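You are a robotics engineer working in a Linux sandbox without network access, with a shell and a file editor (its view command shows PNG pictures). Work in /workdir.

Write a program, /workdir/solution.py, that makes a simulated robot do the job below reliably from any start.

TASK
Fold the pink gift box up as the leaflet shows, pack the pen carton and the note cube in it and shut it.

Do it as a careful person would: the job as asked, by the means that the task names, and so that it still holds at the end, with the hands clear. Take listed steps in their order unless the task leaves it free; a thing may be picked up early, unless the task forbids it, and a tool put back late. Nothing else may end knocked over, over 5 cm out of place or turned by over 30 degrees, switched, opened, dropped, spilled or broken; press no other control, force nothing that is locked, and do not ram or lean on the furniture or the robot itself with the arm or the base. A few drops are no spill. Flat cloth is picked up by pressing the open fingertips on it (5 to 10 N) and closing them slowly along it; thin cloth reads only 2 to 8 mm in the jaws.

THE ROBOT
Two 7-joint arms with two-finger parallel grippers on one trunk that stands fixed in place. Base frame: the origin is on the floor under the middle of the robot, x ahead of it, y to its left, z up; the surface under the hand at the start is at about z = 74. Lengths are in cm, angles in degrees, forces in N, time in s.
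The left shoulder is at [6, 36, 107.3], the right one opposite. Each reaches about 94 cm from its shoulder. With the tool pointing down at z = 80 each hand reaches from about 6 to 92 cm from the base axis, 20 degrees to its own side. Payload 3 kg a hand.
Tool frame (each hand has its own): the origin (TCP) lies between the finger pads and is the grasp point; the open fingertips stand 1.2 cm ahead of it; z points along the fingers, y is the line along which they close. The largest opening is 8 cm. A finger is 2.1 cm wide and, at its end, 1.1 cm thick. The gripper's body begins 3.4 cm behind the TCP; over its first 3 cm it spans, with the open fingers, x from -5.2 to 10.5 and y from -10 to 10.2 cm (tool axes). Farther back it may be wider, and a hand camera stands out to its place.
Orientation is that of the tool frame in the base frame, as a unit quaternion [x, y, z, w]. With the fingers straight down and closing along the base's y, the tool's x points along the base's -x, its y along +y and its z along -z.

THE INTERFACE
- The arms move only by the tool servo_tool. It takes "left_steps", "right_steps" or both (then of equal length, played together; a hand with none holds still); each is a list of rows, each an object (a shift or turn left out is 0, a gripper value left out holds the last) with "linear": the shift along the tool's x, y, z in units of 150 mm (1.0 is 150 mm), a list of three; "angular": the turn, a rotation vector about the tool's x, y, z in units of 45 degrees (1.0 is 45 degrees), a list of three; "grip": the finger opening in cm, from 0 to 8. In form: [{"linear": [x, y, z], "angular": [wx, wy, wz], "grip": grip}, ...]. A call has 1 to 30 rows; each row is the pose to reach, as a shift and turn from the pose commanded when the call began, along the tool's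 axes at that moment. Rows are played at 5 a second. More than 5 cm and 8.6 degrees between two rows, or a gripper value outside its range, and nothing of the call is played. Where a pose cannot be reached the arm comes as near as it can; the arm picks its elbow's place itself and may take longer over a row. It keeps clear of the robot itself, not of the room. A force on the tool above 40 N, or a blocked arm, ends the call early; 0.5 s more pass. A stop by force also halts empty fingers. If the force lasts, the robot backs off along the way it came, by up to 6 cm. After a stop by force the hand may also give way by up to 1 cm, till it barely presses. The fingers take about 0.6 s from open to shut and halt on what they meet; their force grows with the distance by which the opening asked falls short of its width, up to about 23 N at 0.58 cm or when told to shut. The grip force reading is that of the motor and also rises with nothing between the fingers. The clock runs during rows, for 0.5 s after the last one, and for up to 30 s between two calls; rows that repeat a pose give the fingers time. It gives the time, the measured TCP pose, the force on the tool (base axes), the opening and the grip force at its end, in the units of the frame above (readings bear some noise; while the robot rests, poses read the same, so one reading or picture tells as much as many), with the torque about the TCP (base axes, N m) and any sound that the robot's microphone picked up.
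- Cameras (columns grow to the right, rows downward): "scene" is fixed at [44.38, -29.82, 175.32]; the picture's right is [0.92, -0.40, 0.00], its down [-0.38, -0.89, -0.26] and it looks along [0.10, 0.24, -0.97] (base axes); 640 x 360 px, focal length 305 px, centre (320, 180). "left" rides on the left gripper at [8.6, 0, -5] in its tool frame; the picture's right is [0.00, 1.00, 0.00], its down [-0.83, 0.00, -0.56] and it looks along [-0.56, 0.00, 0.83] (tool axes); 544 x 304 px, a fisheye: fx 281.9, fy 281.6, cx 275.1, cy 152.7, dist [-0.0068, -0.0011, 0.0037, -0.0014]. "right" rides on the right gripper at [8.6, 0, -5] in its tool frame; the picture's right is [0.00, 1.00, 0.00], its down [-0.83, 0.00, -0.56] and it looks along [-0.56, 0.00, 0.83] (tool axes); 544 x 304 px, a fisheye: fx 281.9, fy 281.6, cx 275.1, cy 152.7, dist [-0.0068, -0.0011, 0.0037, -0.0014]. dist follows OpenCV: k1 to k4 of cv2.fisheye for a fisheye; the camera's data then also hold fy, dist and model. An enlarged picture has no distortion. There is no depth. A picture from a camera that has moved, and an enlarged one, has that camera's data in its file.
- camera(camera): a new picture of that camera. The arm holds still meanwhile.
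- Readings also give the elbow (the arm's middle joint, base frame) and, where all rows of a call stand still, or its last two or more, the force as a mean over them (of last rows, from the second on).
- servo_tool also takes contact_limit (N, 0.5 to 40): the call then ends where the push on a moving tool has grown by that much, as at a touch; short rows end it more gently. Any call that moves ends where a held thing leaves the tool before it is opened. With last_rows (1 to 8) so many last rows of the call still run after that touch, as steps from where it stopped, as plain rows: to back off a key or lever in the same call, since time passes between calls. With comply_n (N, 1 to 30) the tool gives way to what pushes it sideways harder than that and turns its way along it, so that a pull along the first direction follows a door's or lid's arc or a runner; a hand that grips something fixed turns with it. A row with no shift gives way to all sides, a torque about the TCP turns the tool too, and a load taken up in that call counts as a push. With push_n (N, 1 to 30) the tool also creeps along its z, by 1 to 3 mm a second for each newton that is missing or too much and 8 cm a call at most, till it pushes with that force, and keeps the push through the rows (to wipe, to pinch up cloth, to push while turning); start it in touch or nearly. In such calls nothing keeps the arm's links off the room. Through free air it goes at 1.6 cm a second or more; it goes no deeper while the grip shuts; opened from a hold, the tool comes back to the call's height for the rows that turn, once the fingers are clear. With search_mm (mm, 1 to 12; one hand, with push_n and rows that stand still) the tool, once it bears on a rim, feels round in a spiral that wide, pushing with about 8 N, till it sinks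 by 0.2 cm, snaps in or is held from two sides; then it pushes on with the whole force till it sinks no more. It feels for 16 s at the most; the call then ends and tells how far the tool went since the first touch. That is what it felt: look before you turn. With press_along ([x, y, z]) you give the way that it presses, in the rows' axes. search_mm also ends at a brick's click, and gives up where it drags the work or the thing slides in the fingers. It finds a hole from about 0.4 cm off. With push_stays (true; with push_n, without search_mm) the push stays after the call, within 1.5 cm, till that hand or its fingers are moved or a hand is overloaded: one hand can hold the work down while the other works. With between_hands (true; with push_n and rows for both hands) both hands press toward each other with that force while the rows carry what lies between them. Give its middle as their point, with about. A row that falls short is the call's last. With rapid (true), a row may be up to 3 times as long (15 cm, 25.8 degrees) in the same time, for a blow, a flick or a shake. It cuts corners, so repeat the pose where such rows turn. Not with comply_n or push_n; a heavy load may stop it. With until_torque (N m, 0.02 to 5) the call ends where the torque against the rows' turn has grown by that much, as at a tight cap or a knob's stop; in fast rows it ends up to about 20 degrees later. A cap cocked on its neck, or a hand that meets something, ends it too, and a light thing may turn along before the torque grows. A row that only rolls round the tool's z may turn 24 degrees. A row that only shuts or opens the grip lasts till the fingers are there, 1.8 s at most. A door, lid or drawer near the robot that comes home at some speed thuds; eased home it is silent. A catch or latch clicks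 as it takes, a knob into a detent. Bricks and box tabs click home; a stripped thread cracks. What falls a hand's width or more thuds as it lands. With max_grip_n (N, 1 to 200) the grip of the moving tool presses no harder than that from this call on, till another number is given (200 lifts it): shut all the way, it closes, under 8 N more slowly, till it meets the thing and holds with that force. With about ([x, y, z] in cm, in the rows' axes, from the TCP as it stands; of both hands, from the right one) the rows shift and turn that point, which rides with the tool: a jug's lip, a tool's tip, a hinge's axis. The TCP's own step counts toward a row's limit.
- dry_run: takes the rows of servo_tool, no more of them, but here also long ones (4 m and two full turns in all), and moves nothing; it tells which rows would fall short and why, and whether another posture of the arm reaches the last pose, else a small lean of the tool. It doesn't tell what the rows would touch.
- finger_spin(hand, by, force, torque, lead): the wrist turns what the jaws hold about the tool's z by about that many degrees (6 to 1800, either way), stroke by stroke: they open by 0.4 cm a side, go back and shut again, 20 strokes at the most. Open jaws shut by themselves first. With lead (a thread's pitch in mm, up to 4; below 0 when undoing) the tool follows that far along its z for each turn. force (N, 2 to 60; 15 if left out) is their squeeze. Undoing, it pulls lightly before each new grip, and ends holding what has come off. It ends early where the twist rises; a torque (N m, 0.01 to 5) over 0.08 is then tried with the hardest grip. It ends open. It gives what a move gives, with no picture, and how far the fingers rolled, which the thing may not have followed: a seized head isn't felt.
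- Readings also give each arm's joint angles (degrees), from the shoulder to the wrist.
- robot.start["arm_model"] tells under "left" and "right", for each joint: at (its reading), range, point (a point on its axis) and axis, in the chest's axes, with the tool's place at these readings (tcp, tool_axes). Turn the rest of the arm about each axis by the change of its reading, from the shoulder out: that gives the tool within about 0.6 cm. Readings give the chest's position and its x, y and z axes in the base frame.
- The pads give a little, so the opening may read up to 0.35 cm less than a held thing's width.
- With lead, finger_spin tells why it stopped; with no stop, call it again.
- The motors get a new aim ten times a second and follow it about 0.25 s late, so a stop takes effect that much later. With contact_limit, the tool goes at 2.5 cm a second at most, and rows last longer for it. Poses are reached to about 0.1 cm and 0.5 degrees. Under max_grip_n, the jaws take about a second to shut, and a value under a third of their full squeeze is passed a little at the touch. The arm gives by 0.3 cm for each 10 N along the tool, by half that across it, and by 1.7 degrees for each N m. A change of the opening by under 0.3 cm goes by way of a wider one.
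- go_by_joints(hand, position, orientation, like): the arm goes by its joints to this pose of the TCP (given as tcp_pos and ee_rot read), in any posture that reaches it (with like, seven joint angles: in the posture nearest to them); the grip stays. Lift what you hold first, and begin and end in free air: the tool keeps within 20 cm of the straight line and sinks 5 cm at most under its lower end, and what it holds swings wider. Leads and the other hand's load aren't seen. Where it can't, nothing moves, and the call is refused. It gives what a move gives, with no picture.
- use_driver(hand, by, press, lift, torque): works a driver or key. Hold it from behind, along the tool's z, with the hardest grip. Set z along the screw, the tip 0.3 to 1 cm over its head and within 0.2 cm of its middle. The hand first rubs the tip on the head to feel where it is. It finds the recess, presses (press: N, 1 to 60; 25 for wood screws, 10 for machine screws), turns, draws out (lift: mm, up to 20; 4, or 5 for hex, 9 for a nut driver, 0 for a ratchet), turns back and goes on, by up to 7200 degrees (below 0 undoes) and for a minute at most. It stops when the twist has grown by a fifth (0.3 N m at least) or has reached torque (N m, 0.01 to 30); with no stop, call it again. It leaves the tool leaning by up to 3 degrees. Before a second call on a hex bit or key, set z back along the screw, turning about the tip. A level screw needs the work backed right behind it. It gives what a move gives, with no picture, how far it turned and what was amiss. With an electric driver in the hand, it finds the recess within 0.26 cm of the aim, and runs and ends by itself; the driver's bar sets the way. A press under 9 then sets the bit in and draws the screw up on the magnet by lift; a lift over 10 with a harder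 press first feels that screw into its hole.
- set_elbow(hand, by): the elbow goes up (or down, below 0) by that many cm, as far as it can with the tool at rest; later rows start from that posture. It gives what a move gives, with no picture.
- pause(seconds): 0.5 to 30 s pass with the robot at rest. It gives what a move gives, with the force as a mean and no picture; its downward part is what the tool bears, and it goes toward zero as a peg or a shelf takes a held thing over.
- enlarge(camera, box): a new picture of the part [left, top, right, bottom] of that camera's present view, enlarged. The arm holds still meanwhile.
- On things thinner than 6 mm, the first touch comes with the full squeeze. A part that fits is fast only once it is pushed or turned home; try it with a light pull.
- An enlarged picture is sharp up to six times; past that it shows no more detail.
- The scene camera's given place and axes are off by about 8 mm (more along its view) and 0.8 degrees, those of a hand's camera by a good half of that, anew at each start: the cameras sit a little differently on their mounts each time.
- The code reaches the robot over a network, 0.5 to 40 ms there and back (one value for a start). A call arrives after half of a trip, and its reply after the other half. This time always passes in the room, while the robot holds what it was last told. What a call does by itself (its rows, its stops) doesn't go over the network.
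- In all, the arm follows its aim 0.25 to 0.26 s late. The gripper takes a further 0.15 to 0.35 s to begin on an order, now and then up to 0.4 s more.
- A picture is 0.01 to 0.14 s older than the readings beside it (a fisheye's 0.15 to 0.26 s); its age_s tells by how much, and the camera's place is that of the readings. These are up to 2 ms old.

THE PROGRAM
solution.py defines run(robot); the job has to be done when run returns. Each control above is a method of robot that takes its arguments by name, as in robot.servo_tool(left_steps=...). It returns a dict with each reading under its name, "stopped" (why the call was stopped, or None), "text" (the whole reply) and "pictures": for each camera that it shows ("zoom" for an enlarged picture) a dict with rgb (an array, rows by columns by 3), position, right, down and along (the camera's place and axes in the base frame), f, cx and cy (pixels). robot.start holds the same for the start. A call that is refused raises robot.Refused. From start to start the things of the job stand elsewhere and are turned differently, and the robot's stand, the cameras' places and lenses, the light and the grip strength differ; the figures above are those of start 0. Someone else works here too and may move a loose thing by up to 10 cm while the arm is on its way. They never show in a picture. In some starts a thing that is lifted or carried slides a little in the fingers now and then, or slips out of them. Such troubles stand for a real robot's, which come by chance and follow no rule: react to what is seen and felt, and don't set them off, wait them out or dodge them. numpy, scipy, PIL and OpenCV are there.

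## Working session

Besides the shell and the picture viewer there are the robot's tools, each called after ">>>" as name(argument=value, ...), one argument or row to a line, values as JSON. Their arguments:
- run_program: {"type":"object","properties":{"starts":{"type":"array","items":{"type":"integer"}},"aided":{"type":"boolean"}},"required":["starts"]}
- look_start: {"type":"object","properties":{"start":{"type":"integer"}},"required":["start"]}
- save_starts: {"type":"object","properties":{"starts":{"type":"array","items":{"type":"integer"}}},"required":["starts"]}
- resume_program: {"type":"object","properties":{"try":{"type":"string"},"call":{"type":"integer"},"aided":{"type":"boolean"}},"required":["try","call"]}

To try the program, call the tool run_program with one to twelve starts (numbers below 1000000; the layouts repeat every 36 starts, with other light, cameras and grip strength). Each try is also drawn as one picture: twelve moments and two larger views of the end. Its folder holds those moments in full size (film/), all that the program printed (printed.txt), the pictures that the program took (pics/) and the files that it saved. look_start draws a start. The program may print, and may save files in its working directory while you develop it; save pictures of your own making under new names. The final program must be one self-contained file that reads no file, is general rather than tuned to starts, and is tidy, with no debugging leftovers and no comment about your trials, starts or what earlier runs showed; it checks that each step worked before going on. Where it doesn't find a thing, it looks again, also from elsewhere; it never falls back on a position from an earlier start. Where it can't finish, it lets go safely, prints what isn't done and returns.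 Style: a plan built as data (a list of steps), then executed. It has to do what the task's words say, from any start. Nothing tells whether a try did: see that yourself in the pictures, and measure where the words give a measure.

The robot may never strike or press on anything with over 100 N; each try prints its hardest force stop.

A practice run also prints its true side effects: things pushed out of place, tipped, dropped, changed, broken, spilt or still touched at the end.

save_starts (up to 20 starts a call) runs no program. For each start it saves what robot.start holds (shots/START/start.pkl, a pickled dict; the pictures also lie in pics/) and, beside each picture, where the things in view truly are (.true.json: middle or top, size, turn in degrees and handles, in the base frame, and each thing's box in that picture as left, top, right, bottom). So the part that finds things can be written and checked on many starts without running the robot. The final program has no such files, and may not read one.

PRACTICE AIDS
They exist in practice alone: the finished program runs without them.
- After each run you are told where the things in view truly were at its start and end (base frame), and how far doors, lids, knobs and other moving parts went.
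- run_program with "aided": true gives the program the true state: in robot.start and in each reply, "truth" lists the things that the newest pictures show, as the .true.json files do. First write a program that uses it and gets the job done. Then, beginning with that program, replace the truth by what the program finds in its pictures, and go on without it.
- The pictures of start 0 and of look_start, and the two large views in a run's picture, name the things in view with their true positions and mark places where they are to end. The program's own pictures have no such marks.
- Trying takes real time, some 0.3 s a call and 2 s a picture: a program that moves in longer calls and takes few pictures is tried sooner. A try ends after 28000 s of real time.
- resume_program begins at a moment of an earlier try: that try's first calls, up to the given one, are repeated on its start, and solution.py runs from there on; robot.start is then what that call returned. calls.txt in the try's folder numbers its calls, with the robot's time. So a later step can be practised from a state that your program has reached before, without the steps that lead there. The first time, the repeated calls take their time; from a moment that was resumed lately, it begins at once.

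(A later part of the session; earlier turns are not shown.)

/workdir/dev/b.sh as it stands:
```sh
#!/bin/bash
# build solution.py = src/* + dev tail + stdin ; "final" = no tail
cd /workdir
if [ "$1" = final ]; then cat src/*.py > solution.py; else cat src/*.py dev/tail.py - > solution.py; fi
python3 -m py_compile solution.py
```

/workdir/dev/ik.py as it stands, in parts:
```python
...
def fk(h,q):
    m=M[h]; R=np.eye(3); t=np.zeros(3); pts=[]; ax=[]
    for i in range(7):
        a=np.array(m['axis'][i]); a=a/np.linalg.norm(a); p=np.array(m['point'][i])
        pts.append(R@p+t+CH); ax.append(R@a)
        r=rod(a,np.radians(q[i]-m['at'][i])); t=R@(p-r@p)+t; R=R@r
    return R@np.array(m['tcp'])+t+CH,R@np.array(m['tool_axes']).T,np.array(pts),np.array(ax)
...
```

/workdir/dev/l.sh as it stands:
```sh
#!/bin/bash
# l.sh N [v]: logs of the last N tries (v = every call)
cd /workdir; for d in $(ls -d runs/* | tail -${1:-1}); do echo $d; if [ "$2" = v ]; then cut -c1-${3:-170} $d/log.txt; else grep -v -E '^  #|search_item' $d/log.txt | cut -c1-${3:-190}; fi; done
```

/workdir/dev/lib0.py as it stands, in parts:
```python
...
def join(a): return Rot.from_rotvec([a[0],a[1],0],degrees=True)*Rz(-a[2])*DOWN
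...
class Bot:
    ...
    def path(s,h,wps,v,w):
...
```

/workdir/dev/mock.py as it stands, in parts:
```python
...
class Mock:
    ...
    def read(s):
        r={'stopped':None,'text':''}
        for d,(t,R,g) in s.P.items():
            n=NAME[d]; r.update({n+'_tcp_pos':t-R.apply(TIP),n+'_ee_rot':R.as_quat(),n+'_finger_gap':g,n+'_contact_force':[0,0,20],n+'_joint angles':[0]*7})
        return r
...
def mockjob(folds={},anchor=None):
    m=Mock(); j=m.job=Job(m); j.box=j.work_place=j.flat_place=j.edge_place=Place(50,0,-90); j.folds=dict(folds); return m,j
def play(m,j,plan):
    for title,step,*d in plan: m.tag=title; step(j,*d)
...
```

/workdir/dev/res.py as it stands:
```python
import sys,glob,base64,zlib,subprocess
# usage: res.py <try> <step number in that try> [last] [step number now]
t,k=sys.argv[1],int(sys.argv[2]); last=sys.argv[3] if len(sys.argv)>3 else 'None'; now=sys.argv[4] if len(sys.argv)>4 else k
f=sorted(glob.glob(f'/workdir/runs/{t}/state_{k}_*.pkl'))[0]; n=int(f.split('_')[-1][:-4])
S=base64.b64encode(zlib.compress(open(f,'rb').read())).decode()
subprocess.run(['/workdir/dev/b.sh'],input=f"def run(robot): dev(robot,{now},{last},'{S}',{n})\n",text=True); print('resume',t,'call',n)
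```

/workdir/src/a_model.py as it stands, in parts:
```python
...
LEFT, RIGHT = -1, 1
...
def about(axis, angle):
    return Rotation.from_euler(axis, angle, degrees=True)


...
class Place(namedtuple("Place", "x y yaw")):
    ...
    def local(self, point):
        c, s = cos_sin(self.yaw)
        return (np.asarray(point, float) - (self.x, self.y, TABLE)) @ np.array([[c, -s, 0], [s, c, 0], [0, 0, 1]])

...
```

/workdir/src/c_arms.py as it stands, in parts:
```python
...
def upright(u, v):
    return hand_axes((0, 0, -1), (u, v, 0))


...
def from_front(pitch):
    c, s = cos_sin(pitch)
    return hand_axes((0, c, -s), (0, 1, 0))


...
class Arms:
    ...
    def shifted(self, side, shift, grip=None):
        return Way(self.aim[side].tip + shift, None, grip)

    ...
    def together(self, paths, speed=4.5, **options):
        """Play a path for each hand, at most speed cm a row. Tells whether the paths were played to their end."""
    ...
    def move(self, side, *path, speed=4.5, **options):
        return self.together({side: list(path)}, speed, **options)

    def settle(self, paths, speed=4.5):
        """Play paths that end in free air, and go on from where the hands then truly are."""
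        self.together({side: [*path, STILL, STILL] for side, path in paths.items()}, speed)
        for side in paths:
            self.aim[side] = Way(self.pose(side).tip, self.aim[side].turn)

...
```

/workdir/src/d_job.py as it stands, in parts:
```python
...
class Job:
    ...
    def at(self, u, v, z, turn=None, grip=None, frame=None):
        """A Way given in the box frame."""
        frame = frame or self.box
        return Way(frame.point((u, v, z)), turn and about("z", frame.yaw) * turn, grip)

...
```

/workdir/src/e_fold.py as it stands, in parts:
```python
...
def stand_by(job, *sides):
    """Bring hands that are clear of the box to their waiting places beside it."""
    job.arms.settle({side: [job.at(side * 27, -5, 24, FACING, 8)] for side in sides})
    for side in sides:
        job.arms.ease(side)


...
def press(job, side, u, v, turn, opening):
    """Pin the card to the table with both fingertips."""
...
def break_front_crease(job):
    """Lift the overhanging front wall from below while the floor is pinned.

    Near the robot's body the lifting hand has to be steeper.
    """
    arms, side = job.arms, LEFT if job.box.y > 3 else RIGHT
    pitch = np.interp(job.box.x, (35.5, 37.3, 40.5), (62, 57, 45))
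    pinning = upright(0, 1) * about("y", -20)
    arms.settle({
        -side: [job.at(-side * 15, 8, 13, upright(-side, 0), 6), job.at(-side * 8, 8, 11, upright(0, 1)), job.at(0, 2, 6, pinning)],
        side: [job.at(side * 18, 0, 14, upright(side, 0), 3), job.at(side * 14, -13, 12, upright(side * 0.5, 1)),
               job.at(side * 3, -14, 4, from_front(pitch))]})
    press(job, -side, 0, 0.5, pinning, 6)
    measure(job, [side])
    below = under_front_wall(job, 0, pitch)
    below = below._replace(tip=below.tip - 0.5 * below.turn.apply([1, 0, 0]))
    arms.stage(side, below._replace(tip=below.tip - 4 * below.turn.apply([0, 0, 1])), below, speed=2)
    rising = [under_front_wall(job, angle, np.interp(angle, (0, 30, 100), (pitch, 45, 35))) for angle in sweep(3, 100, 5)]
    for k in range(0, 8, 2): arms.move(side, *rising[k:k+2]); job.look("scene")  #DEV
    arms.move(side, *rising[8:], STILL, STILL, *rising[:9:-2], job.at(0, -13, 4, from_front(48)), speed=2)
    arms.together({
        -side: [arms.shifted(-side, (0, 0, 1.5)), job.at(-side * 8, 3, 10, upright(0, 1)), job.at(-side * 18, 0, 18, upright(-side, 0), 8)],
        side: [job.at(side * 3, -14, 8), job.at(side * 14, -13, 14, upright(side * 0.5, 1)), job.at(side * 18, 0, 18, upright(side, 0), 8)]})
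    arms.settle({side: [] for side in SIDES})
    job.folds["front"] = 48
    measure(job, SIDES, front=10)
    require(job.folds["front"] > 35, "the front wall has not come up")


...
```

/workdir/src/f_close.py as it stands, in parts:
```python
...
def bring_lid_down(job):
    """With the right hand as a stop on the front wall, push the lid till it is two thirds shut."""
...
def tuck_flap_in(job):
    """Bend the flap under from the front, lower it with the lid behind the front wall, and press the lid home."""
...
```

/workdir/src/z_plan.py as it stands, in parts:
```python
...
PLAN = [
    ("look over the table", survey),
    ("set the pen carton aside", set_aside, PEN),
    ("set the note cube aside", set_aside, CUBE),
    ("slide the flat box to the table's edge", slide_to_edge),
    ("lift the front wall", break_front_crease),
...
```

```bash
cd /workdir; cat dev/ik.py | head -80; cat dev/mock.py
```

```text
import numpy as np,pickle
from scipy.spatial.transform import Rotation as Rot
from scipy.optimize import least_squares
S=pickle.load(open('/workdir/shots/0/start.pkl','rb'))
M=S['arm_model']; CH=np.array([0,0,107.3])
def rod(a,t):
    K=np.array([[0,-a[2],a[1]],[a[2],0,-a[0]],[-a[1],a[0],0]]); return np.eye(3)+np.sin(t)*K+(1-np.cos(t))*K@K
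def fk(h,q):
    m=M[h]; R=np.eye(3); t=np.zeros(3); pts=[]; ax=[]
    for i in range(7):
        a=np.array(m['axis'][i]); a=a/np.linalg.norm(a); p=np.array(m['point'][i])
        pts.append(R@p+t+CH); ax.append(R@a)
        r=rod(a,np.radians(q[i]-m['at'][i])); t=R@(p-r@p)+t; R=R@r
    return R@np.array(m['tcp'])+t+CH,R@np.array(m['tool_axes']).T,np.array(pts),np.array(ax)
def step(h,q,p,R,n=30,null=.3):
    rg=np.array(M[h]['range'],float); mid=rg.mean(1); half=(rg[:,1]-rg[:,0])/2; q=np.array(q,float)
    for k in range(n):
        P,Q,pts,ax=fk(h,q)
        e=np.r_[(p-P)/30,Rot.from_matrix(R@Q.T).as_rotvec()]
        J=np.vstack([np.cross(ax,P-pts).T/30,ax.T]); Jp=J.T@np.linalg.inv(J@J.T+1e-3*np.eye(6))
        x=(q-mid)/half; g=-x**7*null
        dq=Jp@e+(np.eye(7)-np.linalg.pinv(J)@J)@g
        q=np.clip(q+np.degrees(np.clip(dq,-.2,.2)),rg[:,0]+2,rg[:,1]-2)
    P,Q,pts,ax=fk(h,q)
    return q,np.linalg.norm(P-p),np.degrees(Rot.from_matrix(R@Q.T).magnitude()),pts
def follow(h,poses,q=None):
    q=M[h]['at'] if q is None else q; out=[]
    for p,R in poses:
        P,Q,_,_=fk(h,q); rv=Rot.from_matrix(Q.T@R.as_matrix()).as_rotvec()
        for k in range(1,9): q,e,a,pts=step(h,q,P+(p-P)*k/8,Q@Rot.from_rotvec(rv*k/8).as_matrix(),4 if k<8 else 15)
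        out.append((q,e,a,pts))
    return out
# offline kinematic mock: records the rows, reports clearances
import glob,numpy as np,cv2,sys
from scipy.spatial import cKDTree
for f in sorted(glob.glob('/workdir/src/*.py')): exec(open(f).read())
np.set_printoptions(precision=1,suppress=True,linewidth=200)
def blk(x,y,z,st=.6):
    ax=[np.linspace(a,b,max(2,int(np.ceil(abs(b-a)/st))+1)) for a,b in (x,y,z)]
    G=np.stack(np.meshgrid(*ax,indexing='ij'),-1); k=np.zeros(G.shape[:3],bool); k[[0,-1]]=1; k[:,[0,-1]]=1; k[:,:,[0,-1]]=1
    return G[k]
def hand(g):
    H={}
    tip=blk((-1.05,1.05),(g/2,g/2+1.1),(-.6,1.2),.3); arm=blk((-1.05,1.05),(0,1.2),(-3.4,-.6),.3); arm[:,1]+=g/2+np.clip((-.6-arm[:,2])*.95,0,1.4)
    H['tip']=np.vstack([tip,tip*[1,-1,1]]); H['finger']=np.vstack([arm,arm*[1,-1,1]])
    H['body']=blk((-1.9,1.9),(-10.1,10.1),(-10.5,-3.4)); H['black']=blk((-5.2,-2.7),(-1.7,1.7),(-8,-4.4))
    H['cam']=np.vstack([about('y',-34).apply(blk((-1.5,1.5),(-1.5,1.5),(-1.5,1.5)))+[9.3,0,-6.5],np.linspace((3,0,-9.3),(8.4,0,-7.2),10)])
    a,z=np.meshgrid(np.linspace(0,6.28,24),np.linspace(-28,-11,12)); H['wrist']=np.vstack([np.stack([4.4*np.cos(a),4.4*np.sin(a),z],-1).reshape(-1,3),about('z',-135).apply(blk((3,9),(-2,2),(-14.5,-11),1))])
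    return H
def pts(tip,turn,g): return {k:turn.apply(P-TIP)+tip for k,P in hand(g).items()}
def frames(folds):
    F={None:(np.eye(3),np.array([0,0,CARD/2]))}
    for name,(parent,point,axis,outline) in PANELS.items():
        turn,shift=F[parent]; fold=cv2.Rodrigues(axis*np.radians(folds.get(name,0.0)))[0]; F[name]=turn@fold,shift+turn@(point-fold@point)
    return F
def pdist(P,fr,outline):
    Q=(P-fr[1])@fr[0]; V=outline[::2,:2]; lo,hi=V.min(0)-3,V.max(0)+3
    Q=Q[(abs(Q[:,2])<3)&(Q[:,:2]>lo).all(1)&(Q[:,:2]<hi).all(1)]
    if not len(Q): return 9
    c=outline[:,:2].astype(np.float32); e=np.array([max(0,-cv2.pointPolygonTest(c,(float(q[0]),float(q[1])),True)) for q in Q])
    return np.hypot(e,Q[:,2]).min()-.15
class Mock:
    class Refused(Exception): pass
    def __init__(s,box=Place(50,0,-90)):
        s.P={d:[box.point((d*27,-5,24)),about('z',box.yaw)*FACING,8] for d in SIDES}; s.start=s.read(); s.rec=[]; s.n=0; s.tag=''
    def read(s):
        r={'stopped':None,'text':''}
        for d,(t,R,g) in s.P.items():
            n=NAME[d]; r.update({n+'_tcp_pos':t-R.apply(TIP),n+'_ee_rot':R.as_quat(),n+'_finger_gap':g,n+'_contact_force':[0,0,20],n+'_joint angles':[0]*7})
        return r
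    def pause(s,seconds): return s.read()
    def servo_tool(s,**k):
        s.n+=1; S={d:list(s.P[d]) for d in SIDES}
        for i in range(len(k.get('left_steps') or k['right_steps'])):
            for d in SIDES:
                if NAME[d]+'_steps' in k:
                    row=k[NAME[d]+'_steps'][i]; t,R,_=S[d]; N=R*Rotation.from_rotvec(np.array(row['angular'])*45,degrees=True)
                    p=t-R.apply(TIP)+R.apply(np.array(row['linear'])*15)+N.apply(TIP); o=s.P[d]
                    assert np.linalg.norm(p-N.apply(TIP)-o[0]+o[1].apply(TIP))<5 and np.degrees((o[1].inv()*N).magnitude())<8.6,(s.tag,s.n,i)
                    s.P[d]=[p,N,row.get('grip',o[2])]
            s.rec.append((s.tag,s.n,[d for d in SIDES if NAME[d]+'_steps' in k],{d:list(s.P[d]) for d in SIDES},s.job.box,dict(s.job.folds)))
        return s.read()
def require(*a): pass
def measure(*a,**k): pass
def mockjob(folds={},anchor=None):
    m=Mock(); j=m.job=Job(m); j.box=j.work_place=j.flat_place=j.edge_place=Place(50,0,-90); j.folds=dict(folds); return m,j
def play(m,j,plan):
    for title,step,*d in plan: m.tag=title; step(j,*d)
def report(m,lim=1.0,since=0,parts=('finger','body','black','cam','wrist'),hands=4):
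    out={}
    for tag,n,ds,P,box,folds in m.rec[since:]:
        F=frames(folds); H={d:{k:box.local(p) for k,p in pts(*P[d]).items()} for d in SIDES}
        def put(key,v,d):
            key=(n,tag,key)
            if v<out.get(key,(99,))[0]: out[key]=(v,box.local(P[d][0]))
        for d in ds:
            for k in parts:
                if H[d][k][:,2].min()<lim and k!='tip': put(f'{NAME[d][0]} {k}/table',H[d][k][:,2].min(),d)
                for name in PANELS:
                    v=pdist(H[d][k],F[name],PANELS[name][3])
                    if v<(lim if k not in('tip','finger') else .25): put(f'{NAME[d][0]} {k}/{name}',v,d)
        v=cKDTree(np.vstack(list(H[LEFT].values()))).query(np.vstack(list(H[RIGHT].values())),distance_upper_bound=hands)[0].min()
        if v<hands: put('hands',v,ds[0])
    last=None
    for (n,tag,key),(v,p) in out.items():
        if tag!=last: print('==',tag); last=tag
        print(f'  #{n} {key} {v:.1f} at {p}')
def draw(m,i,name='/tmp/m.png',s=11):
    tag,n,ds,P,box,folds=m.rec[i]; F=frames(folds); ims=[]
    for ax in ((0,1),(0,2),(1,2)):
        im=np.full((440,520,3),255,np.uint8); o=np.array([260,260 if ax[1]==1 else 420]); px=lambda Q:(Q[:,ax]*[s,-s]+o).astype(np.int32)
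        for d,c in zip(SIDES,((200,100,0),(0,150,0))):
            for Q in pts(*P[d]).values():
                for q in px(box.local(Q)): cv2.circle(im,tuple(map(int,q)),0,c,-1)
        for k in PANELS: cv2.polylines(im,[px(PANELS[k][3]@F[k][0].T+F[k][1])],True,(120,0,220),1)
        ims.append(im)
    cv2.imwrite(name,np.hstack(ims))
```

```bash
cd /workdir; cat /tmp/t.py; python3 - <<'E'
import pickle,numpy as np
L=pickle.load(open('dev/layouts.pkl','rb'))
print(type(L)); 
k=list(L)[0]; print(k, L[k] if isinstance(L,dict) else '')
E
ls runs | tail -5; tail -5 runs/*059*/log.txt | cut -c1-250
```

```text
import glob,pickle,time
for f in sorted(glob.glob('/workdir/src/*.py')): exec(open(f).read())
L=pickle.load(open('dev/layouts.pkl','rb'))
class J: pass
for k,l in L.items():
    j=J(); j.front=l['front']+3; j.edge_place=Place(j.front+8.4,{3:15,18:20,20:12}.get(k,0),-90); b=Place(*l['box']); o=[]; t=time.time()
    try:
        while askew(b):
            T=plan_turn(j,b); o.append(f'{T.places[-1].yaw-b.yaw:.0f}'); b=T.places[-1]
    except Failed as e: o.append('FAIL')
    g=pull_goal(j,b)
    print(f"{k}:[{' '.join(o)}] pull {b.x-j.edge_place.x:.0f} y{g.y:.0f}",end=' | ')
print(time.time()-t)
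<class 'dict'>
0 {'box': (61.7, -3.5, -118.0), 'front': np.float64(46.0), 'items': {'pen carton': (63.6, 27.4, -48.0), 'note cube': (65.5, -44.6, 3.0)}}
056_start26
057_start30
058_start26
058_start30
059_start30
  #55 l(-18.8,5.2,14.0) g0.01 r(19.0,5.0,13.9) g0.01 
    fit_box [ 37.2   7.1 -89.9] err [-0.1 -0.1  0.1] share 0.83 {}
== 4 lift the front wall after call 57 t=81.7 box(37.3, 7.2, -90.0, 0) 
! #58 l(-15.1,-9.4,12.5) g3.01 J[ -24  -98   89  174   90   98 -153] r(11.2,8.0,12.1) g6.02 J[ 18  13  20 136  -8  32 -94] left hand out of reach, approached as far as the arm can: row 8 (row 8: joint 2, 4 at its end (1 is at the shoulder); short by 
FAILED 4 lift the front wall Failed("a pose is out of the arm's reach") 
```

```bash
cd /workdir; python3 - <<'E'
import pickle,numpy as np
L=pickle.load(open('dev/layouts.pkl','rb'))
print(' | '.join(f"{k}: e{l['front']+3:.0f} ({l['box'][0]-l['front']-3:.0f},{l['box'][1]:.0f},{(l['box'][2]+90+180)%360-180:.0f})" for k,l in L.items()))
E
python3 - <<'E'
import re
p='/workdir/src/e_fold.py'; s=open(p).read()
old=s[s.index("    arms, side = job.arms, LEFT if job.box.y > 3 else RIGHT"):s.index('    press(job, -side, 0, 0.5, pinning, 6)')]
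new='''    arms, side = job.arms, LEFT if job.box.y > 9 else RIGHT
    pitch = np.interp(job.box.x, (35.5, 37.3, 40.5), (62, 57, 45))
    pinning = upright(0, 1) * about("y", -20)
    arms.settle({-side: [job.at(-side * 17, 8, 14, upright(-side, 0.6), 6)],
                 side: [job.at(side * 9, 3, 14, upright(0, 1), 3), job.at(0, -7, 11), job.at(0, -14, 4, from_front(pitch))]})
    arms.move(-side, job.at(-side * 8, 8, 11, upright(0, 1)), job.at(0, 2, 6, pinning))
'''
s=s.replace(old,new)
old=s[s.index("    arms.together({\n        -side: [arms.shifted(-side, (0, 0, 1.5))"):s.index('    job.folds["front"] = 48')]
new='''    arms.move(-side, arms.shifted(-side, (0, 0, 1.5)), job.at(-side * 8, 5, 10, upright(0, 1)), job.at(-side * 20, 4, 18, upright(-side, 0), 8))
    arms.settle({-side: [], side: [job.at(0, -13, 9), job.at(side * 3, -6, 14, upright(0, 1)), job.at(side * 10, 3, 16),
                                   job.at(side * 20, 4, 18, upright(side, 0), 8)]})
'''
s=s.replace(old,new)
open(p,'w').write(s)
E
python3 dev/res.py 059_start30 4 10
```

```text
0: e49 (13,-4,-28) | 1: e47 (15,15,-43) | 2: e43 (18,-10,67) | 3: e45 (20,25,-94) | 4: e48 (20,17,-93) | 5: e37 (19,10,-86) | 6: e40 (20,8,-56) | 7: e42 (12,11,-13) | 8: e34 (10,6,-3) | 9: e37 (13,6,-7) | 10: e38 (14,0,-35) | 11: e42 (13,-6,-7) | 12: e46 (12,15,5) | 13: e42 (14,7,11) | 14: e37 (10,0,6) | 15: e44 (11,2,20) | 16: e32 (11,9,17) | 17: e44 (18,-3,-106) | 18: e41 (16,25,35) | 19: e42 (11,-5,-19) | 20: e50 (12,8,20) | 21: e39 (12,4,21) | 22: e39 (20,-1,-64) | 23: e36 (15,-6,-44) | 24: e41 (12,0,-9) | 25: e36 (10,1,2) | 26: e39 (20,7,-130) | 27: e38 (11,-3,5) | 28: e38 (20,11,-87) | 29: e42 (11,4,18) | 30: e29 (11,10,-9) | 31: e50 (11,-4,9) | 32: e42 (14,-11,3) | 33: e46 (17,5,-44) | 34: e42 (12,10,5) | 35: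 e32 (15,7,35)
resume 059_start30 call 57
```

>>> resume_program(
  try="059_start30",
  call=57,
  aided=true,
)

```text
start 30: the program ran to its end; ended at 86 s after 1 calls; force stops 0; side effects: none; picture: runs/060_start30/film.png
truly, at the start (base frame, cm): pink gift box middle [39.9, 9.7, 74.1], turned -99.0 degrees; pen carton middle [51.0, 39.9, 74.8], turned 87.0 degrees; pink gift box inside top [40.3, 9.6, 74.3], turned -99.0 degrees; note cube middle [50.2, -28.3, 75.2], turned -79.0 degrees; pink gift box left inner wall middle [42.7, 28.2, 74.1], turned to 0.0 degrees (shut 90.0, open 0.0); pink gift box left wall top middle [42.2, 25.2, 74.1], turned to 0.0 degrees (shut 90.0, open 0.0); pink gift box right lid wing middle [55.4, -3.5, 74.1], turned to 0.0 degrees (shut 90.0, open 0.0); pink gift box left back ear middle [50.1, 20.4, 74.1], turned to 0.0 degrees (shut 90.0, open 0.0); pink gift box left outer wall middle [41.8, 22.2, 74.1], turned to -0.0 degrees (shut 90.0, open 0.0); pink gift box right back ear middle [46.5, -3.5, 74.1], turned to 0.0 degrees (shut 90.0, open 0.0); pink gift box left lid wing middle [58.6, 17.7, 74.1], turned to 0.0 degrees (shut 90.0, open 0.0); pink gift box left front ear middle [33.3, 22.9, 74.1], turned to -0.0 degrees (shut 90.0, open 0.0); pink gift box right inner wall middle [37.1, -8.8, 74.1], turned to 0.0 degrees (shut 90.0, open 0.0); pink gift box right wall top middle [37.6, -5.8, 74.1], turned to 0.0 degrees (shut 90.0, open 0.0); pink gift box right outer wall middle [38.0, -2.8, 74.1], turned to -0.0 degrees (shut 90.0, open 0.0); pink gift box lid middle [56.9, 7.1, 74.1], turned to -0.0 degrees (shut 90.0, open 0.0)
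truly, at the end (base frame, cm): pink gift box middle [37.4, 6.9, 74.2], turned -90.0 degrees; pen carton middle [50.6, 44.5, 74.8], turned 0.0 degrees; pink gift box inside top [37.8, 6.9, 74.3], turned -90.0 degrees; note cube middle [50.3, -33.1, 75.2], turned -90.0 degrees; pink gift box front wall middle [28.7, 6.9, 74.1], turned to -0.0 degrees (shut 90.0, open 0.0); pink gift box left back ear middle [45.8, 19.1, 74.2], turned to 0.0 degrees (shut 90.0, open 0.0); pink gift box left wall top middle [37.3, 22.6, 74.1], turned to 0.0 degrees (shut 90.0, open 0.0); pink gift box left inner wall middle [37.3, 25.7, 74.2], turned to 0.1 degrees (shut 90.0, open 0.0); pink gift box right front ear middle [28.9, -5.2, 74.2], turned to 0.0 degrees (shut 90.0, open 0.0); pink gift box left outer wall middle [37.3, 19.5, 74.2], turned to -0.0 degrees (shut 90.0, open 0.0); pink gift box left front ear middle [28.8, 19.0, 74.2], turned to 0.0 degrees (shut 90.0, open 0.0); pink gift box right outer wall middle [37.4, -5.7, 74.2], turned to 0.0 degrees (shut 90.0, open 0.0); pink gift box left lid wing middle [54.6, 17.7, 74.2], turned to 0.0 degrees (shut 90.0, open 0.0); pink gift box back wall middle [46.0, 7.0, 74.2], turned to 0.0 degrees (shut 90.0, open 0.0); pink gift box right wall top middle [37.4, -8.8, 74.2], turned to -0.0 degrees (shut 90.0, open 0.0); pink gift box right back ear middle [45.9, -5.1, 74.2], turned to 0.0 degrees (shut 90.0, open 0.0)
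truly, parts that move: pink gift box left inner wall turns from 90 (shut) to 0 (open) degrees: 0 at the start, 0 to 0.1 on the way, 0.1 at the end; pink gift box left wall top turns from 90 (shut) to 0 (open) degrees: 0 at the start, -0.1 to 0 on the way, 0 at the end; pink gift box right lid wing turns from 90 (shut) to 0 (open) degrees: 0 at the start, 0 to 0.1 on the way, 0.1 at the end; pink gift box left back ear turns from 90 (shut) to 0 (open) degrees: 0 at the start, 0 to 0 on the way, 0 at the end; pink gift box left outer wall turns from 90 (shut) to 0 (open) degrees: -0 at the start, -0 to 0.3 on the way, -0 at the end; pink gift box right back ear turns from 90 (shut) to 0 (open) degrees: 0 at the start, 0 to 0 on the way, 0 at the end; pink gift box left lid wing turns from 90 (shut) to 0 (open) degrees: 0 at the start, 0 to 0 on the way, 0 at the end; pink gift box left front ear turns from 90 (shut) to 0 (open) degrees: -0 at the start, -0 to -0 on the way, 0 at the end
FAILED lift the front wall a pose is out of the arm's reach
```

```bash
cd /workdir; dev/l.sh 1 v 400
```

```text
runs/060_start30
== 4 lift the front wall after call 57 t=0 box(37.4, 6.9, -90.0, 0) 
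! #58 l(-16.9,7.7,14.1) g5.99 J[  -6   -4   24  155    3   30 -106] r(0.9,-6.3,11.4) g3.0 J[  34   12   24  139  -10   30 -113] right hand out of reach, approached as far as the arm can: row 15 (row 15: the arm would meet the other arm; short by 1.2 cm and 0.0 degrees) 
FAILED 4 lift the front wall Failed("a pose is out of the arm's reach") 
```

```bash
cd /workdir; sed -i 's/arms.settle({-side: \[job.at(-side \* 17, 8, 14, upright(-side, 0.6), 6)\],/arms.settle({-side: [job.at(-side * 26, 10, 14, upright(-side, 0), 6)],/; s/arms.move(-side, job.at(-side \* 8, 8, 11, upright(0, 1)), job.at(0, 2, 6, pinning))/arms.move(-side, job.at(-side * 12, 10, 12, upright(0, 1)), job.at(0, 2, 6, pinning))/; s/job.at(-side \* 8, 5, 10, upright(0, 1)), job.at(-side \* 20, 4, 18, upright(-side, 0), 8))/job.at(-side * 10, 8, 10, upright(0, 1)), job.at(-side * 25, 6, 18, upright(-side, 0), 8))/' src/e_fold.py
cat > dev/m2.py <<'E'
exec(open('/workdir/dev/mock.py').read())
def fit_box(place,folds,loose,views): return place,folds,1
def fit_item(item,place,views,lift=0): return place,1
Job.look=lambda s,c:None
def axes(t,R):
    a=np.linspace(-10,10,11); z=np.linspace(-8,-26,10)
    return R.apply(np.stack([0*a,a,0*a-8],1))+t, R.apply(np.stack([0*z,0*z,z],1))+t
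def handsrep(m,lim=16):
    out={}
    for tag,n,ds,P,box,folds in m.rec:
        A,B=axes(*P[LEFT][:2]),axes(*P[RIGHT][:2])
        d=lambda a,b:np.linalg.norm(a[:,None]-b,axis=-1).min()
        v=(d(np.vstack(A),np.vstack(B)),d(A[1][5:],B[1][5:]))
        if (v[0]<lim or v[1]<21) and v[0]<out.get((n,tag),(99,))[0]: out[n,tag]=(*v,box.local(P[LEFT][0]),box.local(P[RIGHT][0]))
    for (n,tag),v in out.items(): print(n,tag,'%.1f %.1f'%v[:2],v[2].round(),v[3].round())
if __name__=='__main__':
    m,j=mockjob(); j.folds={}
    play(m,j,PLAN[4:29])
    j.folds.update(back=84,lid=-31); m.tag='shut'; bring_lid_down(j); tuck_flap_in(j); stand_by(j,LEFT,RIGHT)
    handsrep(m)
E
python3 dev/m2.py
```

```text
11 lift the front wall 15.7 27.5 [ 0.  0. -0.] [-0. -6.  3.]
20 bend the back crease 15.4 36.0 [-8.  9.  6.] [ 7. -7.  2.]
21 bend the back crease 15.3 35.8 [-8.  9.  4.] [ 7. -7.  2.]
22 bend the back crease 15.6 35.7 [-8.  9.  1.] [ 7. -7.  2.]
23 bend the back crease 10.7 24.2 [-8.  9.  0.] [ 7.  1. 13.]
24 bend the back crease 12.0 30.2 [-8.  9.  2.] [ 7. -5.  8.]
25 bend the back crease 11.9 29.1 [-8.  9.  4.] [ 7. -5.  8.]
28 stand the front wall up 15.7 19.3 [-8. -4.  6.] [ 7. -5.  2.]
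29 stand the front wall up 15.7 19.1 [-8. -4.  5.] [ 7. -5.  2.]
30 stand the front wall up 15.7 19.0 [-8. -4.  5.] [ 7. -5.  2.]
31 stand the front wall up 15.7 19.0 [-8. -4.  5.] [ 7. -5.  2.]
32 stand the front wall up 15.7 19.1 [-8. -4.  5.] [ 7. -4.  4.]
67 fold the left inner wall over 14.3 28.9 [-14.  -1.  10.] [ 7. -7.  2.]
68 fold the left inner wall over 14.4 28.9 [-14.  -1.  10.] [ 7. -7.  2.]
69 fold the left inner wall over 8.9 21.1 [-9. -1.  7.] [ 7. -6.  2.]
70 hold the back wall upright 8.8 21.0 [-9. -1.  7.] [ 7. -6.  3.]
71 hold the back wall upright 8.8 21.0 [-9. -1.  7.] [ 7. -6.  3.]
72 hold the back wall upright 7.7 20.6 [-9. -1.  7.] [ 7. -6.  6.]
73 hold the back wall upright 9.0 19.9 [-9. -1.  7.] [ 7. -6. 12.]
74 hold the back wall upright 15.4 24.7 [-9. -1.  7.] [ 6. 18. 18.]
75 hold the back wall upright 14.0 19.7 [-9. -1.  7.] [ 7. 10. 20.]
76 lock the left side 14.6 18.1 [-9. -1.  7.] [ 7.  7. 20.]
77 lock the left side 15.0 19.3 [-8. -1.  3.] [ 7.  7. 20.]
78 lock the left side 15.4 20.3 [-9. -1.  1.] [ 7.  7. 20.]
79 lock the left side 15.8 20.6 [-9. -1.  1.] [ 7.  7. 20.]
80 lock the left side 15.9 20.7 [-9. -1.  1.] [ 7.  7. 20.]
81 lock the left side 13.4 18.1 [-9. -1.  8.] [ 7.  7. 20.]
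100 press the right ears home 13.7 25.7 [-7. -6.  2.] [15. -2.  3.]
101 press the right ears home 9.7 21.7 [-7. -6.  2.] [11. -2.  2.]
102 press the right ears home 6.3 18.3 [-7. -6.  2.] [ 8. -2.  2.]
103 press the right ears home 8.1 20.2 [-7. -6.  2.] [ 9. -2.  2.]
104 press the right ears home 13.7 26.0 [-7. -6.  2.] [15.  2.  3.]
105 press the right ears home 9.7 22.1 [-7. -6.  2.] [11.  2.  2.]
106 press the right ears home 5.9 18.3 [-7. -6.  2.] [7. 2. 2.]
107 press the right ears home 7.8 20.3 [-7. -6.  2.] [9. 2. 2.]
117 fold the right inner wall over 15.1 27.2 [-7. -6.  2.] [14. -1. 10.]
118 fold the right inner wall over 15.2 27.2 [-7. -6.  2.] [14. -1. 10.]
119 fold the right inner wall over 8.9 21.1 [-7. -6.  2.] [ 9. -1.  7.]
120 lock the right side 7.4 20.2 [-7. -6.  2.] [ 9. -1.  3.]
121 lock the right side 7.2 20.1 [-7. -6.  2.] [ 8. -1.  3.]
122 lock the right side 7.7 20.5 [-7. -6.  2.] [ 9. -1.  2.]
123 lock the right side 8.1 20.8 [-7. -6.  2.] [ 9. -1.  1.]
124 lock the right side 8.2 20.9 [-7. -6.  2.] [ 9. -1.  1.]
125 lock the right side 8.1 20.9 [-7. -6.  2.] [ 9. -1.  3.]
152 fold the tuck flap 12.3 23.0 [-3.  7. 24.] [ 3. -6.  2.]
153 fold the tuck flap 12.3 23.0 [-3.  7. 24.] [ 3. -6.  2.]
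154 fold the tuck flap 11.2 20.0 [-3.  7. 17.] [ 3. -6.  2.]
155 fold the tuck flap 11.2 20.0 [-3.  7. 17.] [ 3. -6.  2.]
156 fold the tuck flap 8.9 22.7 [-3. 18.  8.] [ 3. -6.  2.]
157 fold the tuck flap 9.4 22.9 [-3. 17.  9.] [ 3. -6.  2.]
158 fold the tuck flap 12.5 20.6 [-3. 13. 15.] [ 3. -6.  2.]
159 fold the tuck flap 12.7 21.1 [-3. 12. 20.] [ 3. -6.  2.]
171 shut 15.3 26.8 [-0.  0.  7.] [-0. -6.  6.]
174 shut 15.6 27.1 [-0. -0.  5.] [-0. -7.  4.]
```

```bash
cd /workdir; python3 - <<'E'
import sys; sys.path.insert(0,'dev')
from ik import *
np.set_printoptions(precision=1,suppress=True,linewidth=200)
for h,q in (('left',[-6,-4,24,155,3,30,-106]),('right',[34,12,24,139,-10,30,-113])):
    P,Q,pts,ax=fk(h,q); print(h,P,pts.tolist() and pts.round(0).tolist(), Q.round(2).tolist())
E
grep -h -o "the arm would meet[^;]*;" runs/*/log.txt | sort | uniq -c; grep -h "would meet the other" runs/*/log.txt | cut -c1-260 | head
```

```text
left [44.3 24.  88.7] [[6.0, 36.0, 107.0], [6.0, 36.0, 107.0], [4.0, 36.0, 139.0], [12.0, 33.0, 139.0], [36.0, 26.0, 110.0], [36.0, 26.0, 110.0], [45.0, 24.0, 99.0]] [[0.52, 0.85, -0.02], [0.85, -0.52, 0.01], [-0.0, -0.02, -1.0]]
right [31.4  6.3 87. ] [[6.0, -36.0, 107.0], [6.0, -36.0, 107.0], [11.0, -32.0, 138.0], [16.0, -25.0, 137.0], [28.0, -2.0, 108.0], [28.0, -2.0, 108.0], [31.0, 6.0, 97.0]] [[1.0, -0.01, 0.01], [-0.01, -1.0, 0.0], [0.01, -0.0, -1.0]]
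     11 the arm would meet the other arm;
     17 the arm would meet the robot's body;
#22 r tip=[ 7.26 -5.56  4.02] e=0.00 F=[-0.3  0.7 -0.5] g=0.0 right hand out of reach, approached as far as the arm can: row 13 (row 13: the arm would meet the other arm; s
#23 r tip=[ 7.24 -5.58  4.03] e=0.00 F=[0.3 0.3 0.6] g=0.0 right hand out of reach, approached as far as the arm can: row 1 (row 1: the arm would meet the other arm; sho
#24 r tip=[ 6.96 -5.6   4.04] e=0.00 F=[ 0.4 -0.1  0.3] g=0.0 right hand out of reach, approached as far as the arm can: row 17 (row 17: the arm would meet the other arm; s
#25 r tip=[ 6.95 -5.6   4.04] e=0.00 F=[ 0.1  0.4 -0.3] g=0.0 right hand out of reach, approached as far as the arm can: row 1 (row 1: the arm would meet the other arm; sho
#27 r tip=[ 7.02 -5.46  4.04] e=0.00 F=[ 0.   0.1 -0.3] g=0.0 right hand out of reach, approached as far as the arm can: row 16 (row 16: the arm would meet the other arm; s
#28 r tip=[ 7.06 -5.46  4.02] e=0.00 F=[-0.  -0.2  1.2] g=0.0 right hand out of reach, approached as far as the arm can: row 1 (row 1: the arm would meet the other arm; sho
#18 l tip=[-4.76 -3.18  8.13] e=0.00 F=[ 0.1  0.  -1.2] g=4.04 left hand out of reach, approached as far as the arm can: row 26 (row 26: the arm would meet the other arm; sh
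#20 l tip=[-4.76 -3.18  8.13] e=0.00 F=[0.8 0.1 1.1] g=4.93 left hand out of reach, approached as far as the arm can: row 5 (row 5: the arm would meet the other arm; shor
! #72 r[ 7.5 -3.6  9.7] F[ 2.  0. -3.] g0.29 J[ -6  16  41 142 -20  29 -39] right hand out of reach, approached as far as the arm can: row 9 (row 9: the arm would meet the other arm; short by 0.9 cm and 3.0 degrees) box(48.2, 0.0, -90.0, 33) bw=27 fw=58 l=6
! #49 l[-17.2  -7.9   0. ] F[-3.  1.  2.] g0.0 J[  1  34  24 131 -39  22 -31] left hand out of reach, approached as far as the arm can: row 14 (row 14: the arm would meet the other arm; short by 0.6 cm and 0.0 degrees) box(50.6, -8.3, -114.0, 0) 
```

```bash
cd /workdir; python3 dev/res.py 059_start30 4 16
```

```text
resume 059_start30 call 57
```

>>> resume_program(
  try="059_start30",
  call=57,
  aided=true,
)

```text
start 30: the program ran to its end; ended at 97 s after 7 calls; force stops 1, the hardest at 40 N; side effects: desk set is still touched; desk set front is still touched; picture: runs/061_start30/film.png
truly, at the start (base frame, cm): pink gift box middle [39.9, 9.7, 74.1], turned -99.0 degrees; pen carton middle [51.0, 39.9, 74.8], turned 87.0 degrees; pink gift box inside top [40.3, 9.6, 74.3], turned -99.0 degrees; note cube middle [50.2, -28.3, 75.2], turned -79.0 degrees; pink gift box left inner wall middle [42.7, 28.2, 74.1], turned to 0.0 degrees (shut 90.0, open 0.0); pink gift box left wall top middle [42.2, 25.2, 74.1], turned to 0.0 degrees (shut 90.0, open 0.0); pink gift box right lid wing middle [55.4, -3.5, 74.1], turned to 0.0 degrees (shut 90.0, open 0.0); pink gift box left back ear middle [50.1, 20.4, 74.1], turned to 0.0 degrees (shut 90.0, open 0.0); pink gift box left outer wall middle [41.8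, 22.2, 74.1], turned to -0.0 degrees (shut 90.0, open 0.0); pink gift box right back ear middle [46.5, -3.5, 74.1], turned to 0.0 degrees (shut 90.0, open 0.0); pink gift box left lid wing middle [58.6, 17.7, 74.1], turned to 0.0 degrees (shut 90.0, open 0.0); pink gift box left front ear middle [33.3, 22.9, 74.1], turned to -0.0 degrees (shut 90.0, open 0.0); pink gift box right inner wall middle [37.1, -8.8, 74.1], turned to 0.0 degrees (shut 90.0, open 0.0); pink gift box right wall top middle [37.6, -5.8, 74.1], turned to 0.0 degrees (shut 90.0, open 0.0); pink gift box right outer wall middle [38.0, -2.8, 74.1], turned to -0.0 degrees (shut 90.0, open 0.0); pink gift box lid middle [56.9, 7.1, 74.1], turned to -0.0 degrees (shut 90.0, open 0.0)
truly, at the end (base frame, cm): pink gift box middle [37.5, 6.9, 74.1], turned -90.0 degrees; pen carton middle [50.6, 44.5, 74.8], turned 0.0 degrees; pink gift box inside top [37.9, 6.9, 74.3], turned -90.0 degrees; note cube middle [50.3, -33.1, 75.2], turned -90.0 degrees; pink gift box front wall middle [28.9, 6.8, 74.2], turned to 1.7 degrees (shut 90.0, open 0.0); pink gift box back wall middle [46.2, 6.9, 74.2], turned to 0.0 degrees (shut 90.0, open 0.0); pink gift box left outer wall middle [37.4, 19.5, 74.2], turned to 0.0 degrees (shut 90.0, open 0.0); pink gift box left front ear middle [28.9, 18.9, 74.2], turned to 0.0 degrees (shut 90.0, open 0.0); pink gift box right front ear middle [29.1, -5.3, 74.2], turned to 0.0 degrees (shut 90.0, open 0.0); pink gift box right outer wall middle [37.6, -5.7, 74.2], turned to 0.0 degrees (shut 90.0, open 0.0); pink gift box left back ear middle [45.9, 19.0, 74.2], turned to 0.0 degrees (shut 90.0, open 0.0); pink gift box right back ear middle [46.1, -5.2, 74.2], turned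 to 0.0 degrees (shut 90.0, open 0.0); pink gift box left wall top middle [37.4, 22.6, 74.2], turned to 0.0 degrees (shut 90.0, open 0.0); pink gift box right wall top middle [37.6, -8.8, 74.2], turned to -0.0 degrees (shut 90.0, open 0.0); pink gift box lid middle [54.6, 7.0, 74.2], turned to 0.0 degrees (shut 90.0, open 0.0); pink gift box left inner wall middle [37.4, 25.6, 74.2], turned to 0.1 degrees (shut 90.0, open 0.0)
truly, parts that move: pink gift box left inner wall turns from 90 (shut) to 0 (open) degrees: 0 at the start, 0 to 0.1 on the way, 0.1 at the end; pink gift box left wall top turns from 90 (shut) to 0 (open) degrees: 0 at the start, 0 to 0 on the way, 0 at the end; pink gift box right lid wing turns from 90 (shut) to 0 (open) degrees: 0 at the start, 0 to 0.1 on the way, 0.1 at the end; pink gift box left back ear turns from 90 (shut) to 0 (open) degrees: 0 at the start, 0 to 0 on the way, 0 at the end; pink gift box left outer wall turns from 90 (shut) to 0 (open) degrees: -0 at the start, -0 to -0 on the way, 0 at the end; pink gift box right back ear turns from 90 (shut) to 0 (open) degrees: 0 at the start, 0 to 0 on the way, 0 at the end; pink gift box left lid wing turns from 90 (shut) to 0 (open) degrees: 0 at the start, 0 to 0 on the way, 0 at the end; pink gift box left front ear turns from 90 (shut) to 0 (open) degrees: -0 at the start, -0 to -0 on the way, 0 at the end
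FAILED lift the front wall the hand was blocked
```

```bash
cd /workdir; dev/l.sh 1 v 260
```

```text
runs/061_start30
== 4 lift the front wall after call 57 t=0 box(37.4, 6.9, -90.0, 0) 
  #58 l(-25.9,9.7,14.1) g5.93 r(0.0,-14.0,4.1) g3.0 
  #59 l(0.1,1.9,5.9) g5.93 
  #60 l(-0.1,0.6,1.6) g5.93 
  #61 l(0.1,0.6,0.60) F[-4. -7. 21.] g5.94 
    fit_box [ 37.3   6.9 -89.7] err [-0.1 -0.   0.3] share 0.80 {}
  #63 r(0.1,-11.9,-1.9) g3.0 
! #64 r(0.0,-11.5,-1.1) g3.0 J[ 71  31   0 134 -87  33 -26] stopped in row 2 (left hand): the force on the tool passed its limit at 40 N (the readings are from after the stop); the commanded pose is now the mea fw=2
FAILED 4 lift the front wall Blocked('the hand was blocked') 
```

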